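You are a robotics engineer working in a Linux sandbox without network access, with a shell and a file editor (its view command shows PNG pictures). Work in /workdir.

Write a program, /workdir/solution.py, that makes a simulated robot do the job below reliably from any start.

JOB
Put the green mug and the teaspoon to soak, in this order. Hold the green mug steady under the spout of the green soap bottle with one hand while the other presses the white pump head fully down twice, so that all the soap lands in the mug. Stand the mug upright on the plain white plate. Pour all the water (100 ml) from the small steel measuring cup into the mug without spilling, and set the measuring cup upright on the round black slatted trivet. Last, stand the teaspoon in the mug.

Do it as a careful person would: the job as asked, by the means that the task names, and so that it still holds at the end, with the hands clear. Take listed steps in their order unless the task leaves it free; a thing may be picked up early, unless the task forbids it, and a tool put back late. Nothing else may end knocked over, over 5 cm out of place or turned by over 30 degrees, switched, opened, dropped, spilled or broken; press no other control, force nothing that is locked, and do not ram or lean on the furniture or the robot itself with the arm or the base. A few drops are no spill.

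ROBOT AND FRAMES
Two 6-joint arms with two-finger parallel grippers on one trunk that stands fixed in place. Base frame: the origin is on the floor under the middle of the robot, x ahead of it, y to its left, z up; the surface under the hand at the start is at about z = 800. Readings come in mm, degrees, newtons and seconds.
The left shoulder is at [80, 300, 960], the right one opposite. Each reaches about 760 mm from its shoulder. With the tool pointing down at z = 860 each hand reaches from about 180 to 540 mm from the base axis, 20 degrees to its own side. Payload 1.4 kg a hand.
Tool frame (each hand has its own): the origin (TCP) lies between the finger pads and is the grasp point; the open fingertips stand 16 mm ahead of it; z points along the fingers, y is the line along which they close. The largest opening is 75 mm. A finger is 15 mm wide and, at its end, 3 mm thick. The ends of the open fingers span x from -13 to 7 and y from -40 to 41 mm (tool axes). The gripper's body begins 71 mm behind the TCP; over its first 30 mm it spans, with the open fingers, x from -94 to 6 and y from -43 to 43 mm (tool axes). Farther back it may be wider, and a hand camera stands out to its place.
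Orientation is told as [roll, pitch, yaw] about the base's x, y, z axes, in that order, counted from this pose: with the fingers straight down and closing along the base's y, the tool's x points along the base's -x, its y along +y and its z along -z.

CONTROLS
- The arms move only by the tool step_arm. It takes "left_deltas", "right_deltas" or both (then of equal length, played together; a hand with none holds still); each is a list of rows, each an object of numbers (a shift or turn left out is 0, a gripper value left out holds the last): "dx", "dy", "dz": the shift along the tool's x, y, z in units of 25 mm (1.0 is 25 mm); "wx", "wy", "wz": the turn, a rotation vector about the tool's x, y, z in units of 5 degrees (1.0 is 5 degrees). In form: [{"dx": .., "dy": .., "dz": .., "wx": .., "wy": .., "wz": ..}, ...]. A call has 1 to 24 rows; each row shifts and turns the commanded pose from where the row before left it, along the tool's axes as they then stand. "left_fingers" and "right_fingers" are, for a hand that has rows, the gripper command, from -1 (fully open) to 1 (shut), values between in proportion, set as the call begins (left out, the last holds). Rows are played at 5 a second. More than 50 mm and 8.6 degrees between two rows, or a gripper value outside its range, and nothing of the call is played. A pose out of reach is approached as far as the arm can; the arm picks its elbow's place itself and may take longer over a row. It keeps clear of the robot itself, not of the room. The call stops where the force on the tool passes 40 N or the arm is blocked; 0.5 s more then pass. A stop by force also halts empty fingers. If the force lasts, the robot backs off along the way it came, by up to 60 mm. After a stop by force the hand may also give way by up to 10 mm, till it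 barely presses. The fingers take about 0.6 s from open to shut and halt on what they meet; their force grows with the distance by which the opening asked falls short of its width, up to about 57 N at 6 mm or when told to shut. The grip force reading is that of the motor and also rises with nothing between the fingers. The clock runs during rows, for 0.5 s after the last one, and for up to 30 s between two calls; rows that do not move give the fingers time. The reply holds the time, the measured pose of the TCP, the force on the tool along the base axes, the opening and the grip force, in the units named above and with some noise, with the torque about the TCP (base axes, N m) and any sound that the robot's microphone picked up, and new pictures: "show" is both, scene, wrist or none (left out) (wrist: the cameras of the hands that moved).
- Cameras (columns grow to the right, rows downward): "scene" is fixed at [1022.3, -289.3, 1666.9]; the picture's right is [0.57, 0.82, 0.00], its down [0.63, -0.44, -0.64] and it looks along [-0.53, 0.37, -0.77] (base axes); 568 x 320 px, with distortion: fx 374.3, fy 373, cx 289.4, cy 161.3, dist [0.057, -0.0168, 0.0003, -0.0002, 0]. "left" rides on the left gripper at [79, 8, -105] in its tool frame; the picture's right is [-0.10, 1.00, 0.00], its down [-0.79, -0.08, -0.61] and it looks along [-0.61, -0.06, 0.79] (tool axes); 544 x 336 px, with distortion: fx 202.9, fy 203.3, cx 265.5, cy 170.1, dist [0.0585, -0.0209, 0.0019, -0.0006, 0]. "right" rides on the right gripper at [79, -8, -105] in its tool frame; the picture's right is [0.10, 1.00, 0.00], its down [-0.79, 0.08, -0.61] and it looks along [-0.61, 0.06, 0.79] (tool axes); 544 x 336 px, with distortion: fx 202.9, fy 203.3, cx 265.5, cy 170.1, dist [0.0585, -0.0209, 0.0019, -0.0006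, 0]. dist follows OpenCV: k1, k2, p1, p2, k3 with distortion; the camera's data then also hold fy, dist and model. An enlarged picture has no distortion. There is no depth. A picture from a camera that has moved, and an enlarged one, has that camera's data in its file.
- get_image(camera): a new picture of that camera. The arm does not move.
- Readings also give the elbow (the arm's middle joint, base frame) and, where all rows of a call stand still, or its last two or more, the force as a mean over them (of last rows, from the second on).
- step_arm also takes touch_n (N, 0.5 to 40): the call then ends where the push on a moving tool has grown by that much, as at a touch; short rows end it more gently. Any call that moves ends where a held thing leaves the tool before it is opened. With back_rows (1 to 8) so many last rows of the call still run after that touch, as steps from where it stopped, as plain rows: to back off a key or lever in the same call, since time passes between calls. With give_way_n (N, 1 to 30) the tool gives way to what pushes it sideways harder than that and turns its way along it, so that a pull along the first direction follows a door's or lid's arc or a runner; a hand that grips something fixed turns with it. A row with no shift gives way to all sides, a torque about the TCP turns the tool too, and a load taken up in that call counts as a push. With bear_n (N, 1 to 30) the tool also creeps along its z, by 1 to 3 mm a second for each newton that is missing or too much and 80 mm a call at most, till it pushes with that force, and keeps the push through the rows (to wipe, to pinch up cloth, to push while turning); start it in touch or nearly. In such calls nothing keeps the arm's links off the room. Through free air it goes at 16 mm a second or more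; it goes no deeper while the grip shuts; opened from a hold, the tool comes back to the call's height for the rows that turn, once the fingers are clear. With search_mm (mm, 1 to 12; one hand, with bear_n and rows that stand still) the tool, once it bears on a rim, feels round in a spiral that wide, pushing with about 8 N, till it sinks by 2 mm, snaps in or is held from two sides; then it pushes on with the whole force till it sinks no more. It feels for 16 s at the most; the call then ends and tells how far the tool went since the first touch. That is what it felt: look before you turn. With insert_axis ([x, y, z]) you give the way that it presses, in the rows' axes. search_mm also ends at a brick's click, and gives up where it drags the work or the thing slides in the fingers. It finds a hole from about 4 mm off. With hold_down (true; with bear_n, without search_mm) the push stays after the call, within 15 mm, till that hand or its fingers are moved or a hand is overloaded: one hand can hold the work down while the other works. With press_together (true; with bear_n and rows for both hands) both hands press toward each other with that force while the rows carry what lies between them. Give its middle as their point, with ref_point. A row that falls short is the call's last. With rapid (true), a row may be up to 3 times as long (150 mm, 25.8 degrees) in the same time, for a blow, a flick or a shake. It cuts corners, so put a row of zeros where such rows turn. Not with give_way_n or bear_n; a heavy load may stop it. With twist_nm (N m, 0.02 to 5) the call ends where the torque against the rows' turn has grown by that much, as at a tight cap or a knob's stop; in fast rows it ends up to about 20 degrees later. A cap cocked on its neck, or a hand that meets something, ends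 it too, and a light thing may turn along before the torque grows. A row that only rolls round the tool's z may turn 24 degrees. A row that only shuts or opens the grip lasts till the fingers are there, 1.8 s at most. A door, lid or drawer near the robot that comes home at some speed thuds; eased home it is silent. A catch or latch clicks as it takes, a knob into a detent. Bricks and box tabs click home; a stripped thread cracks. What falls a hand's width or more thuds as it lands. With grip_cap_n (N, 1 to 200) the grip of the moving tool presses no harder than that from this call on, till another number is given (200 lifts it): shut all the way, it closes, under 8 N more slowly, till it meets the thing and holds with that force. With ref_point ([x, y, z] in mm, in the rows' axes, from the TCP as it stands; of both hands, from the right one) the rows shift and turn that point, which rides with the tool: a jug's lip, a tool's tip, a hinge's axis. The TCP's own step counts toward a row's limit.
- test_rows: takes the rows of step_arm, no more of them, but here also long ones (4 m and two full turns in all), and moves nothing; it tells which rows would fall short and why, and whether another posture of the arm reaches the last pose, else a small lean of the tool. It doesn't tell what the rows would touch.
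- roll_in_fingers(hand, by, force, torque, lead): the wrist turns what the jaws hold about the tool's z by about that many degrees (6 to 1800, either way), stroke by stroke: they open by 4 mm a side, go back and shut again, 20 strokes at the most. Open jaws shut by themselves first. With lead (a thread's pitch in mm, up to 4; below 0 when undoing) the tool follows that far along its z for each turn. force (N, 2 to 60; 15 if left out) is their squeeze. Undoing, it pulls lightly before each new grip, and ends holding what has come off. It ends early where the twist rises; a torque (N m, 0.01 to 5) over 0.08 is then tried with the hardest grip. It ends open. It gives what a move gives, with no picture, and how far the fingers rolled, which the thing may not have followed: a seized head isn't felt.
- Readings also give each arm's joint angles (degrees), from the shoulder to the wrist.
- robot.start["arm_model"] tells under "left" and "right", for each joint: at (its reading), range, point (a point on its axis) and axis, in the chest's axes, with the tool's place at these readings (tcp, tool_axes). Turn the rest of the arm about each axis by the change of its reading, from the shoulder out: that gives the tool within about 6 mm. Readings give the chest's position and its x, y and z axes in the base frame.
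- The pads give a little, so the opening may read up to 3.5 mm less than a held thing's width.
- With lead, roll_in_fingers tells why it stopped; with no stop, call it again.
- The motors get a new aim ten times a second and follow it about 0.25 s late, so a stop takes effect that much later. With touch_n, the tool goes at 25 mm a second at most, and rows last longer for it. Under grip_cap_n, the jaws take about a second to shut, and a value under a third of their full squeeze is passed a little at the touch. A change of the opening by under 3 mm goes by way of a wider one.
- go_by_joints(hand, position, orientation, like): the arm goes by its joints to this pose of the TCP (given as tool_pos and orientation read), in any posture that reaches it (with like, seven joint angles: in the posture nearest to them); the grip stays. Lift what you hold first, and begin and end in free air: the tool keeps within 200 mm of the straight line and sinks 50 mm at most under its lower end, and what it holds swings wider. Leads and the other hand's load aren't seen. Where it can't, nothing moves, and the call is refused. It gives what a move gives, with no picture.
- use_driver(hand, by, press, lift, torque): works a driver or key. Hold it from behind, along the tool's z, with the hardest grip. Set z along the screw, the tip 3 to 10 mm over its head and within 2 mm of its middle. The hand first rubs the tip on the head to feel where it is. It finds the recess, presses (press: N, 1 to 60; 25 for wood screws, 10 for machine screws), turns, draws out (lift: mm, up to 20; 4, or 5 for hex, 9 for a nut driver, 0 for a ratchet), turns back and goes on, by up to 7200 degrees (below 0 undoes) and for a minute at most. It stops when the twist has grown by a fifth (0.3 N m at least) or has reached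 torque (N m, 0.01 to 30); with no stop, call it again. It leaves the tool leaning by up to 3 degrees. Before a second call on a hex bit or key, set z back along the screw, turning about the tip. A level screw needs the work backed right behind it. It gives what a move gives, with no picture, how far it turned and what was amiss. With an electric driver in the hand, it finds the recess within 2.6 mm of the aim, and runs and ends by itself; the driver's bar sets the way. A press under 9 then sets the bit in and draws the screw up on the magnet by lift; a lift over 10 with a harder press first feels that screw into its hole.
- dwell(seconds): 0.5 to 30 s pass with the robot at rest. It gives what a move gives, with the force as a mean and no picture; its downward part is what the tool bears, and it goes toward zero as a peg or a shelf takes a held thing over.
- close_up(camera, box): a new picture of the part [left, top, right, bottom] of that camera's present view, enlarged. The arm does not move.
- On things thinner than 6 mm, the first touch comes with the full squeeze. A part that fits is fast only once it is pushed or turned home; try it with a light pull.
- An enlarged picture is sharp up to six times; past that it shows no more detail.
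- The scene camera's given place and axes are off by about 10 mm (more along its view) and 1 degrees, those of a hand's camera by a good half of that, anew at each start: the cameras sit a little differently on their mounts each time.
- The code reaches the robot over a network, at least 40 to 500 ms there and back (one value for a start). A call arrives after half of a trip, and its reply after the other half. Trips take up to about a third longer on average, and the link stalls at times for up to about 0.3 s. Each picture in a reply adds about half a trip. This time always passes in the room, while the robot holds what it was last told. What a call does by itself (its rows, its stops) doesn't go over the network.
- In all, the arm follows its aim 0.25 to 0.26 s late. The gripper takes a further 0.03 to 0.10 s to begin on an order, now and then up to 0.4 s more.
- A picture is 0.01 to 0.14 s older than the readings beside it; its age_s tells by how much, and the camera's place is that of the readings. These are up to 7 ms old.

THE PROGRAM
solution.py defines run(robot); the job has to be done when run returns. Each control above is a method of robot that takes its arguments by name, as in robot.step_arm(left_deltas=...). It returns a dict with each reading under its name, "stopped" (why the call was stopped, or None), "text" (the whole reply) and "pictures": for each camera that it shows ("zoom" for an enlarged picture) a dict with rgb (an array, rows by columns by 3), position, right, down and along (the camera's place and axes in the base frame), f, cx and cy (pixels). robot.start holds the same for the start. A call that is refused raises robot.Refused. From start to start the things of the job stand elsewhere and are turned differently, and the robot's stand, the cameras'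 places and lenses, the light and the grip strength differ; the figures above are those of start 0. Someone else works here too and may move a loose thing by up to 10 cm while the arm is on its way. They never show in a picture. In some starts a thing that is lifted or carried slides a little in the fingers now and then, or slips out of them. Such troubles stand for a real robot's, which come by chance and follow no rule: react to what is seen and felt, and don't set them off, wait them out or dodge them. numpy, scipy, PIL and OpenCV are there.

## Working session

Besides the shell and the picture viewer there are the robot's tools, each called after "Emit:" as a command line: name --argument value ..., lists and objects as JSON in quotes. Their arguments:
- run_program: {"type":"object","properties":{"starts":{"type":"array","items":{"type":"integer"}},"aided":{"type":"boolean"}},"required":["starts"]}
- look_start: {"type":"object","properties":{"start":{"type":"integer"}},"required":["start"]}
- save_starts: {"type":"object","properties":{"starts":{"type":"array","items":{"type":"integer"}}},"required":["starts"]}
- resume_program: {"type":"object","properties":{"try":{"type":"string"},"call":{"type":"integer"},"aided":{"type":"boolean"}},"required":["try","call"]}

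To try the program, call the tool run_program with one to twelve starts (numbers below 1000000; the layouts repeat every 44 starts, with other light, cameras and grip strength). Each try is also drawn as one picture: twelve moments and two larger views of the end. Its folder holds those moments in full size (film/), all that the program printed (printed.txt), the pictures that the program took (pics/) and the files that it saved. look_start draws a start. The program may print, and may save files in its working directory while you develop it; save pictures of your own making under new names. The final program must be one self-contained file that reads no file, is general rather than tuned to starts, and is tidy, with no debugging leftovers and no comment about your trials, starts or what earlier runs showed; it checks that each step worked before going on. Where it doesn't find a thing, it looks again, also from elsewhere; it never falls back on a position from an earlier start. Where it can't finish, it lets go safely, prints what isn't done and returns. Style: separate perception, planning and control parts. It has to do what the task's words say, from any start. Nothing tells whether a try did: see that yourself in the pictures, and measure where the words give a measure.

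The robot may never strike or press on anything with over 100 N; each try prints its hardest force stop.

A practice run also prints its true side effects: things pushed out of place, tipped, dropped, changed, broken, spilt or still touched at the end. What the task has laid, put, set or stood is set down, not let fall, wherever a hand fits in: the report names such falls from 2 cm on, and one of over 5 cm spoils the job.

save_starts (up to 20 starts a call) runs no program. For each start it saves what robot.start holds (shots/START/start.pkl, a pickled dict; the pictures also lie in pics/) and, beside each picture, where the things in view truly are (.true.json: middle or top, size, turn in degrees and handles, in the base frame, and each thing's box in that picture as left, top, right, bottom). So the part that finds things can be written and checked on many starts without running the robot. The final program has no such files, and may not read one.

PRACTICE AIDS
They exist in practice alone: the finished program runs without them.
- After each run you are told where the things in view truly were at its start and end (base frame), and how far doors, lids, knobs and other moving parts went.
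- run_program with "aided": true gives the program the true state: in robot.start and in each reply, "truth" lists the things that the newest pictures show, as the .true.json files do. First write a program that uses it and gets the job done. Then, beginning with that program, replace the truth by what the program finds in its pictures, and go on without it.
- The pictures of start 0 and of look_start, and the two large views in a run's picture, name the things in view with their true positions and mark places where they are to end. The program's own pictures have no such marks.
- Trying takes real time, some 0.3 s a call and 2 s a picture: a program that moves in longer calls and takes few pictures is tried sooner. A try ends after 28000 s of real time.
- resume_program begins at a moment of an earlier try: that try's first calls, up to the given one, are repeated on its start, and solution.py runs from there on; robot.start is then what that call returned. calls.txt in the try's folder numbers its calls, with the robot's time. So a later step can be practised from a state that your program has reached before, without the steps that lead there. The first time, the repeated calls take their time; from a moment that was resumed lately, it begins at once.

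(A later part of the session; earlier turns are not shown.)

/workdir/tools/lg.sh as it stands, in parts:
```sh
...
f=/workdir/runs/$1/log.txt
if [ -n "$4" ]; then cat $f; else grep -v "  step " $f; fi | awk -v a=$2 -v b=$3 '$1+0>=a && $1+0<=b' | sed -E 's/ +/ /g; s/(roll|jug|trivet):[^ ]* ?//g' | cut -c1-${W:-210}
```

```bash
cd /workdir; f() { sed -E 's/(bottle|plate|spoon|cup):[^ ]* ?//g; s/; the commanded.*//'; }; awk '/PICK mug/{f=1} f' runs/039_start123/log.txt | sed -E 's/ +/ /g; s/(roll|jug|trivet):[^ ]* ?//g' | f | cut -c1-170 | head -45; echo ======;  awk '/PICK mug/{f=1} f' runs/039_start127/log.txt | sed -E 's/ +/ /g; s/(roll|jug|trivet):[^ ]* ?//g' | f | cut -c1-170 | head -70
```

```text
 109.3 PICK mug right 2 [21.4 21.4 21.7] [ 0. 0. -0.]
 110.4 view 13 right mug:0.75/1.0/0 
 110.4 view 14 scene mug:0.73/0.9/0 
 110.4 check right {'mug': True} | mug err[0 1 0] y0 tilt 0/0
 112.9 step r 4 [ 549.3 -249.6 923. ] w 44.2 F [ 0.7 -0.5 1. ] 
 112.9 settled right miss 0.9 W 0.3
 114.0 view 15 right mug:0.58/1.0/2 
 114.0 view 16 scene mug:0.77/0.9/0 
 114.0 check right {'mug': True} | mug err[0 1 0] y0 tilt 0/0
 117.0 step r 7 [ 550. -250.4 882.1] w 44.2 F [0.4 0.3 3.4] 
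 117.0 settled right miss 0.8 W 0.1
 118.2 view 17 right mug:0.64/0.8/0 
 118.2 view 18 scene mug:0.76/0.9/0 
 118.2 check right {'mug': True} | mug err[0 1 0] y0 tilt 0/0
 120.2 step r 2 [ 548.9 -251.1 881. ] w 44.2 F [ 3.9 -1.1 1.2] 
 120.2 settled right miss 0.7 W -0.0
 122.2 step r 6 [ 547.9 -250.9 879.7] w 13.5 F [-1.3 0.3 1.4] 
 124.6 step r 9 [ 549.1 -250.9 884.3] w 13.5 F [ 0.4 0.1 -5.5] 
 126.8 step r 8 [ 550.7 -251.5 929.8] w 13.5 F [ 0.1 0.7 -6.3] 
 127.9 view 19 right mug:0.76/0.7/0 
 127.9 view 20 scene mug:0.88/0.9/0 
 127.9 check right {'mug': True} | mug err[0 1 1] y0 tilt 0/1
 127.9 route right 2 m26 gaps [48.6 50. ] to [ 60.3 10.4 124.6 -14.5 -25.1 -13.7]
 135.6 step r 12 [ 518.3 -78.7 1045.9] w 0.0 F [ 0.2 -0.2 0.5] stopped in row 12 (right hand): the held thing left the tool
 135.6 TROUBLE the right arm was stopped: stopped in row 12 (right hand): the held thing left the tool
 135.6 RECOVER 20
 137.6 step r 6 [ 517.3 -78.5 1044.9] w 19.9 F [-0.6 0.2 0.4] 
 137.6 route right 1 m26 gaps [60. 60.] to [-39. -33.7 100.5 68.2 2.9 2.9]
 141.8 step r 18 [ 231.2 -430.1 1134.9] w 19.9 F [-1.9 -1.8 -2.3] 
 141.8 find scene mug False 0.17/0.6 
 141.8 look_at [575. -35. 800.]
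 141.8 route right 1 m26 gaps [60. 60.] to [ 25.1 46.3 59.5 45.3 -16.9 -29.7]
 149.8 step r 20 [566.5 -94.6 905.5] w 19.9 F [-12.3 -6.1 -2.8] 
 150.9 find right mug False 0.34/1.0 
 150.9 view 21 right 
 150.9 look_at [645. 120. 800.]
 150.9 route right 1 m26 gaps [60. 60.] to [-39. -33.7 100.5 68.2 2.9 2.9]
 157.2 step r 20 [ 231.5 -429.7 1131.3] w 19.9 F [1.2 0.7 2.5] 
 157.2 route left 1 m26 gaps [60. 60.] to [-20.9 37.4 86.2 8.8 -10.7 -9.4]
 161.9 step l 20 [577.2 76.8 891.1] w 19.6 F [-1.4 1.7 1.1] 
 163.0 find left mug True 0.51/0.4 err[-36 402 16] y93 tilt 0/89
 163.0 view 22 left mug:?0.26/0.5/0,?0.28/0.4/1,?0.44/0.5/0 ['mug']
 163.0 look_at [550.6 159. 800. ]
 163.0 route left 2 m26 gaps [12.9 39.4] to [ -3.9 29.6 95.2 49.2 -43. -84.6]
 168.9 step l 12 [ 404.5 -31.1 1083.9] w 19.6 F [ 0.2 0.7 -2.8] 
======
 133.9 PICK mug right 0 [2.7 3.4 3.4] [ 0. -0. -0.]
 135.4 view 13 right mug:0.65/0.8/0 
 135.4 view 14 scene mug:0.70/0.8/1 
 135.4 check right {'mug': True} | mug err[1 1 0] y0 tilt 0/0
 139.2 step r 4 [ 251.8 -143.3 910.2] w 44.4 F [0.3 2. 1.7] 
 139.2 settled right miss 0.6 W -0.1
 140.7 view 15 right mug:0.66/0.8/0 
 140.7 view 16 scene mug:0.75/0.8/0 
 140.7 check right {'mug': True} | mug err[1 1 0] y0 tilt 0/0
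 145.0 step r 7 [ 250.1 -144.5 866.6] w 44.4 F [-1.3 0.4 1.6] 
 146.9 step r 4 [ 250.1 -144.5 867.8] w 44.4 F [-0.2 0.5 -4.1] 
 146.9 settled right miss 1.6 W 0.4
 148.5 view 17 right mug:0.67/0.7/2 
 148.5 view 18 scene mug:0.67/0.8/0 
 148.5 check right {'mug': True} | mug err[1 1 0] y0 tilt 0/0
 151.9 step r 2 [ 251. -144. 869.6] w 44.4 F [-0.6 2.7 -1.6] 
 151.9 settled right miss 0.3 W 0.0
 154.3 step r 6 [ 251.2 -144.2 870.7] w 14.0 F [-1.3 -0.1 0.5] 
 156.2 step r 5 [ 251. -144.8 873.8] w 13.6 F [-0.9 1. -6.3] 
 159.1 step r 9 [ 251.3 -144.4 918.3] w 13.6 F [-0.3 1.1 -5.4] 
 160.6 view 19 right mug:0.71/0.5/0 
 160.6 view 20 scene mug:0.93/0.8/0 
 160.6 check right {'mug': True} | mug err[1 1 1] y0 tilt 3/3
 160.6 route right 2 m26 gaps [44.4 22.8] to [ -4.3 10.5 113.3 55.2 34.5 84.7]
 169.3 step r 23 [ 245.4 -187.2 925.8] w 13.6 F [1.3 3.6 0.5] 
 171.0 step r 23 [ 245.4 -187.3 925.8] w 13.6 F [1.6 4.9 0.2] right hand out of reach, approached as far as the arm can: row 4 (row 4: the arm would meet the robot's body
 172.4 view 21 right mug:0.77/0.5/0 
 172.4 view 22 scene mug:0.83/0.3/0 
 172.4 check right {'bottle': True} | bottle err[3 0 0] y0 tilt 0/0
 176.5 step r 10 [ 245.5 -187.3 925.9] w 13.6 F [1.4 4.7 0.2] right hand out of reach, approached as far as the arm can: row 4 (row 4: the arm would meet the robot's body
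 177.6 step r 7 [ 245.5 -187.3 925.9] w 13.6 F [2.6 4.7 0.1] right hand out of reach, approached as far as the arm can: row 1 (row 1: the arm would meet the robot's body;
 177.6 BROUGHT mug SoapStation () 7 2.4
 179.1 view 23 right mug:0.76/0.5/0 
 179.1 view 24 scene mug:0.91/0.8/0 
 179.1 check right {'mug': True, 'bottle': True} | mug err[1 0 2] y0 tilt 3/4 | bottle err[ 3 -1 0] y0 tilt 0/0
 183.1 step r 5 [ 245.6 -187.4 925.9] w 13.6 F [1.5 5.1 0.2] right hand out of reach, approached as far as the arm can: row 2 (row 2: the arm would meet the robot's body;
 184.5 step r 18 [ 245.6 -187.4 925.9] w 13.6 F [ 2.3 4.5 -0.4] right hand out of reach, approached as far as the arm can: row 2 (row 2: the arm would meet the robot's bo
 185.7 step r 18 [ 245.6 -187.4 925.9] w 13.6 F [ 2.3 4.9 -0.5] right hand out of reach, approached as far as the arm can: row 1 (row 1: the arm would meet the robot's bo
 186.8 step r 17 [ 245.6 -187.4 925.9] w 13.6 F [1.2 4.4 0.2] right hand out of reach, approached as far as the arm can: row 1 (row 1: the arm would meet the robot's body
 186.8 settled right miss 163.3 W -51.6
 186.8 TROUBLE something holds the right hand up
 186.8 RECOVER 24
 186.8 route right 1 m26 gaps [ 7.7 22.7] to [ -4.8 10.3 113.8 54.6 34.9 85. ]
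 188.9 step r 2 [ 245. -186.3 926.2] w 13.6 F [3.9 1.1 0.5] 
 188.9 BROUGHT mug SoapStation () 7 2.5
 190.4 view 25 right mug:0.77/0.5/0 
 190.4 view 26 scene mug:0.92/0.8/0 
 190.4 check right {'mug': True, 'bottle': True} | mug err[1 1 1] y0 tilt 3/4 | bottle err[ 2 -1 0] y0 tilt 0/0
 194.7 step r 4 [ 247.3 -187.2 924.6] w 13.6 F [0.1 3.8 1. ] 
 196.1 step r 11 [ 248.3 -188.2 925.9] w 13.6 F [ 2.3 5.3 -0.4] right hand out of reach, approached as far as the arm can: row 2 (row 2: the arm would meet the robot's bo
 197.4 step r 2 [ 248.3 -188.2 925.9] w 13.6 F [ 1.3 3.7 -0.7] 
 198.7 step r 2 [ 248.3 -188.3 925.9] w 13.6 F [ 2.2 4.7 -0.2] 
 198.7 settled right miss 160.1 W -51.2
 198.7 TROUBLE something holds the right hand up
 198.7 RECOVER 26
 198.7 route right 1 m26 gaps [ 7.6 22.7] to [ -4.8 10.3 113.7 54.9 35.1 85.5]
 200.9 step r 2 [ 248.3 -188.3 926. ] w 13.6 F [ 2.3 4.3 -0.9] 
 200.9 BROUGHT mug SoapStation () 7 2.5
 202.3 view 27 right mug:0.74/0.5/0 
 202.3 view 28 scene mug:0.92/0.8/0 
 202.3 check right {'mug': True, 'bottle': True} | mug err[2 0 2] y0 tilt 3/4 | bottle err[ 2 -1 0] y0 tilt 0/0
 206.4 step r 2 [ 248.3 -188.3 926. ] w 13.6 F [ 2.2 4.5 -1.1] 
 207.9 step r 2 [ 248.3 -188.3 926. ] w 13.6 F [2.6 5. 0.3] 
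 209.3 step r 2 [ 248.3 -188.3 926. ] w 13.6 F [ 2. 4.7 -1. ] 
 210.7 step r 2 [ 248.3 -188.3 926. ] w 13.6 F [ 2.7 3.6 -1.1] 
 210.7 settled right miss 160.5 W -51.2
 210.7 TROUBLE something holds the right hand up
 210.7 RECOVER 28
 210.7 route right 1 m26 gaps [ 7.7 22.7] to [ -4.8 10.2 113.9 54.5 34.9 85.3]
 212.7 step r 2 [ 248.3 -188.3 926. ] w 13.6 F [ 1.5 4.3 -0.9] 
```

```bash
cd /workdir; f() { sed -E 's/(bottle|plate|spoon):[^ ]* ?//g; s/; the commanded.*//'; }; sed -n 262,284p runs/039_start122/log.txt | sed -E 's/ +/ /g' | f | cut -c1-170; echo =====; awk '/PICK cup/{f=1} f' runs/039_start124/log.txt | sed -E 's/ +/ /g; s/(roll|jug|trivet):[^ ]* ?//g' | f | cut -c1-170 | sed -n '1p;14,50p'; grep -m1 "robot's body" runs/039_start127/log.txt | cut -c100-900; grep -E "have|cal" runs/039_start127/log.txt runs/039_start123/log.txt | cut -c14-150
```

```text
 395.3 step l 2 [ 424.2 -258.7 966. ] w 17.8 F [ 5.5 -10.3 -0.5] 
 396.4 step l 2 [ 424. -257.8 969.9] w 17.8 F [-0.5 2.1 -4.3] 
 396.4 settled left miss 1.5 W 2.2
 400.8 step l 18 [ 432.8 -263.8 956.8] w 17.6 F [-0.6 -0.2 1.9] 
 404.8 view 65 left cup:0.56/0.6/1 
 408.1 TROUBLE the left arm does not reach
 408.1 RECOVER 65
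 408.1 route left None m7 gaps [21.2 50. ] to [-38.5 6.9 135.8 -18.4 6.4 7.1]
 408.1 route left None m7 gaps [21.2 50. ] to [-54. 17.6 118. 2.7 41.6 39.5]
 408.1 route left None m7 gaps [21.2 50. ] to [-47.5 10.3 130.3 -12.2 25.8 21.8]
 408.1 route left None m7 gaps [21.2 50. ] to [-57.7 29. 98. 27.9 52. 62.1]
 408.1 route left None m7 gaps [21.2 39.6] to [-54.1 7.2 134.7 -15.6 19.1 16.3]
 408.1 route left None m7 gaps [21.2 47.9] to [-61.4 31.7 92. 56.5 56.1 93.1]
 408.1 BROUGHT cup Station () None inf
 408.1 route left None m7 gaps [21.2 50. ] to [-14.8 0.4 140.2 -6.2 -36.6 -27.6]
 408.1 route left None m7 gaps [21.2 50. ] to [-34.8 21.1 110.2 23.1 -51.6 -55.9]
 408.1 route left None m7 gaps [21.2 50. ] to [-38.5 6.9 135.8 -18.4 6.4 7.1]
 408.1 route left None m7 gaps [21.2 50. ] to [ -7. 25.3 102.7 43.5 -55.3 -76.9]
 408.1 route left None m7 gaps [21.2 50. ] to [-54. 17.6 118. 2.7 41.6 39.5]
 408.1 route left None m7 gaps [21.2 28.8] to [-57.4 6.7 135.8 -18. 9.6 9.3]
 408.1 BROUGHT cup Station () None inf
 408.1 route left None m7 gaps [21.2 30.9] to [-33.4 -17.1 157.3 -16. 4.7 6.3]
 408.1 BROUGHT cup Station () None 1.8
=====
 255.9 PICK cup left 4 [0.3 0.4 1.5] [ 0. -0. -0.]
 266.3 view 50 left cup:0.52/0.7/0 
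 266.3 view 51 scene cup:0.68/0.8/0 
 266.3 check left {'cup': True} | cup err[-2 -1 0] y0 tilt 0/0
 268.1 step l 2 [390.8 309.2 841.1] w 43.7 F [0.8 1.4 2.7] 
 269.1 step l 2 [391.9 308.5 840.8] w 43.7 F [-2.9 2. -1.4] 
 269.1 settled left miss 1.9 W 0.4
 271.3 step l 6 [392.2 308.8 841. ] w 16.6 F [-1.8 0.3 0.4] 
 273.1 step l 6 [391.9 309.1 846.8] w 16.6 F [ 0. -1.4 -3.6] 
 275.7 step l 10 [392.4 309.3 892. ] w 16.6 F [ 0.6 -1.8 -4.3] 
 276.7 view 52 left cup:0.65/0.5/0 
 276.7 view 53 scene cup:0.79/0.8/0 
 276.7 check left {'cup': True} | cup err[-3 -1 1] y0 tilt 0/0
 276.7 route left 2 m26 gaps [49.9 24. ] to [-73.3 29.9 76.7 47.4 44.2 58.4]
 281.7 step l 15 [ 361. 233.3 1022.2] w 0.0 F [ 0.6 2.6 -4.7] 
 285.5 step l 16 [337. -61.7 996.5] w 0.0 F [-1.2 8.3 -4.1] 
 286.5 view 54 left mug:0.73/0.5/3 cup:?0.09/0.5/0,?0.52/0.9/9 
 286.5 view 55 scene mug:0.78/1.0/2 cup:F0.12/0.8/0,0.60/1.0/17 
 286.5 check left {'mug': True} | mug err[ 0 -3 0] y-1 tilt 0/0
 289.8 step l 7 [ 285.9 -134.9 976.7] w 0.0 F [-0.9 5. -2.4] 
 289.8 TROUBLE the cup is no longer in the fingers
 289.8 RECOVER 55
 292.6 step l 6 [ 286.9 -133.6 976.1] w 20.0 F [-0.1 -0.5 -0.7] heard: thud, thud
 294.9 step l 8 [ 282.8 -133. 1022.5] w 20.0 F [-1.2 6. -2.9] 
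 296.9 step r 6 [ 226.3 -429.3 1128.5] w 20.0 F [1.2 0.2 2.4] 
 296.9 route left 1 m26 gaps [60. 60.] to [ 39. -33.7 100.5 68.2 -2.9 -2.9]
 300.3 step l 14 [ 413.2 193.2 1100.1] w 20.0 F [ 2.3 -3. 0.5] 
 303.7 step l 14 [ 229.6 430.2 1132.5] w 20.0 F [ 2.2 -3.3 -0.9] 
 303.7 find scene cup False 0.39/0.9 
 303.7 look_at [ 395. -145. 800.]
 303.7 route right 2 m26 gaps [60. 33.2] to [ 15. 13.6 108.3 40.9 -2.2 -3.5]
 310.1 step r 14 [ 503.3 -216.6 1156.2] w 20.0 F [ 2.7 -0.4 3.7] 
 312.9 step r 11 [ 398.9 -212.6 895.1] w 20.0 F [ 0.6 -1. 2.6] 
 313.9 find right cup True 0.57/1.0 err[475 696 800] y112 tilt 0/0
 313.9 view 56 right cup:0.48/1.0/1,0.53/1.0/0,0.53/1.0/0 mug:0.74/1.0/2 
 313.9 route right 2 m26 gaps [34.5 60. ] to [-39. -33.7 100.5 68.2 2.9 2.9]
 319.2 step r 11 [ 393. -142.8 1166.7] w 20.0 F [3.3 1.2 2.4] 
 322.6 step r 14 [ 228.7 -428.7 1130.4] w 20.0 F [ 1.5 -0.9 2.8] 
oached as far as the arm can: row 4 (row 4: the arm would meet the robot's body; short by 2.0 mm and 3.0 degrees)
t127/log.txt: 100.7   have bottle [ 482.5 -200.4] 179 True err[ 3 -1  0] y0 tilt 0/0
t127/log.txt: 100.7   have trivet [ 671.5 -125.7] 0 True err[ 0 -1  0] y0 tilt 0/0
t127/log.txt: 100.7   have plate [ 328.9 -464.7] 0 True err[ 0 -1  0] y0 tilt 0/0
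t127/log.txt: 100.7   have mug [ 300.7 -185.6] 140 True err[1 2 0] y0 tilt 0/0
t127/log.txt: 100.7   have roll [ 269.3 -650. ] 0 True 
t127/log.txt: 100.7   have jug [674.9 137.8] 0 True 
t127/log.txt: 100.7   have cup [364.4  -8.6] -1 True err[5 0 0] y0 tilt 0/0
t127/log.txt: 100.7   have spoon [484.7 228.5] -90 True err[4 2 0] y0 tilt 0/0
t127/log.txt: 100.7   cal left [-0.3 -0.1  0.1 -0.5  0.6 -2.2] [ 4.   1.  -1.4]
t127/log.txt: 100.7   cal right [ 0.3 -0.2 -0.   0.2  0.   2.4] [ 2.1 -0.5 -0.2]
t123/log.txt:  93.5   have bottle [765.5 -80.2] -134 True err[2 5 0] y0 tilt 0/0
t123/log.txt:  93.5   have trivet [813.3 142.9] 0 True err[-2  5  0] y0 tilt 0/0
t123/log.txt:  93.5   have plate [ 788.2 -378.5] 0 True err[3 4 0] y0 tilt 0/0
t123/log.txt:  93.5   have mug [ 593.9 -200.3] -131 True err[1 1 0] y0 tilt 0/0
t123/log.txt:  93.5   have jug [657.4 294.2] 0 True 
t123/log.txt:  93.5   have cup [445.8 -39.1] 177 True err[-1  2  0] y1 tilt 0/0
t123/log.txt:  93.5   have spoon [566.3 110.2] -139 True err[-1  3  0] y1 tilt 0/0
t123/log.txt:  93.5   cal left [ 0.2 -0.1 -0.1  0.8  2.9  2.4] [ 1.6 -1.8  1. ]
t123/log.txt:  93.5   cal right [-0.5  0.1  0.1  4.1  0.9 -2.4] [17.3 -1.3  0.9]
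```

```bash
cd /workdir; wc -l src/*.py; ls
```

```text
   211 src/a_geometry.py
    93 src/a_models.py
   709 src/b_perception.py
   591 src/c_planning.py
   210 src/d_control.py
   545 src/e_job.py
  2359 total
build.py
exp
pics
runs
shots
solution.py
src
start0
tools
view
```

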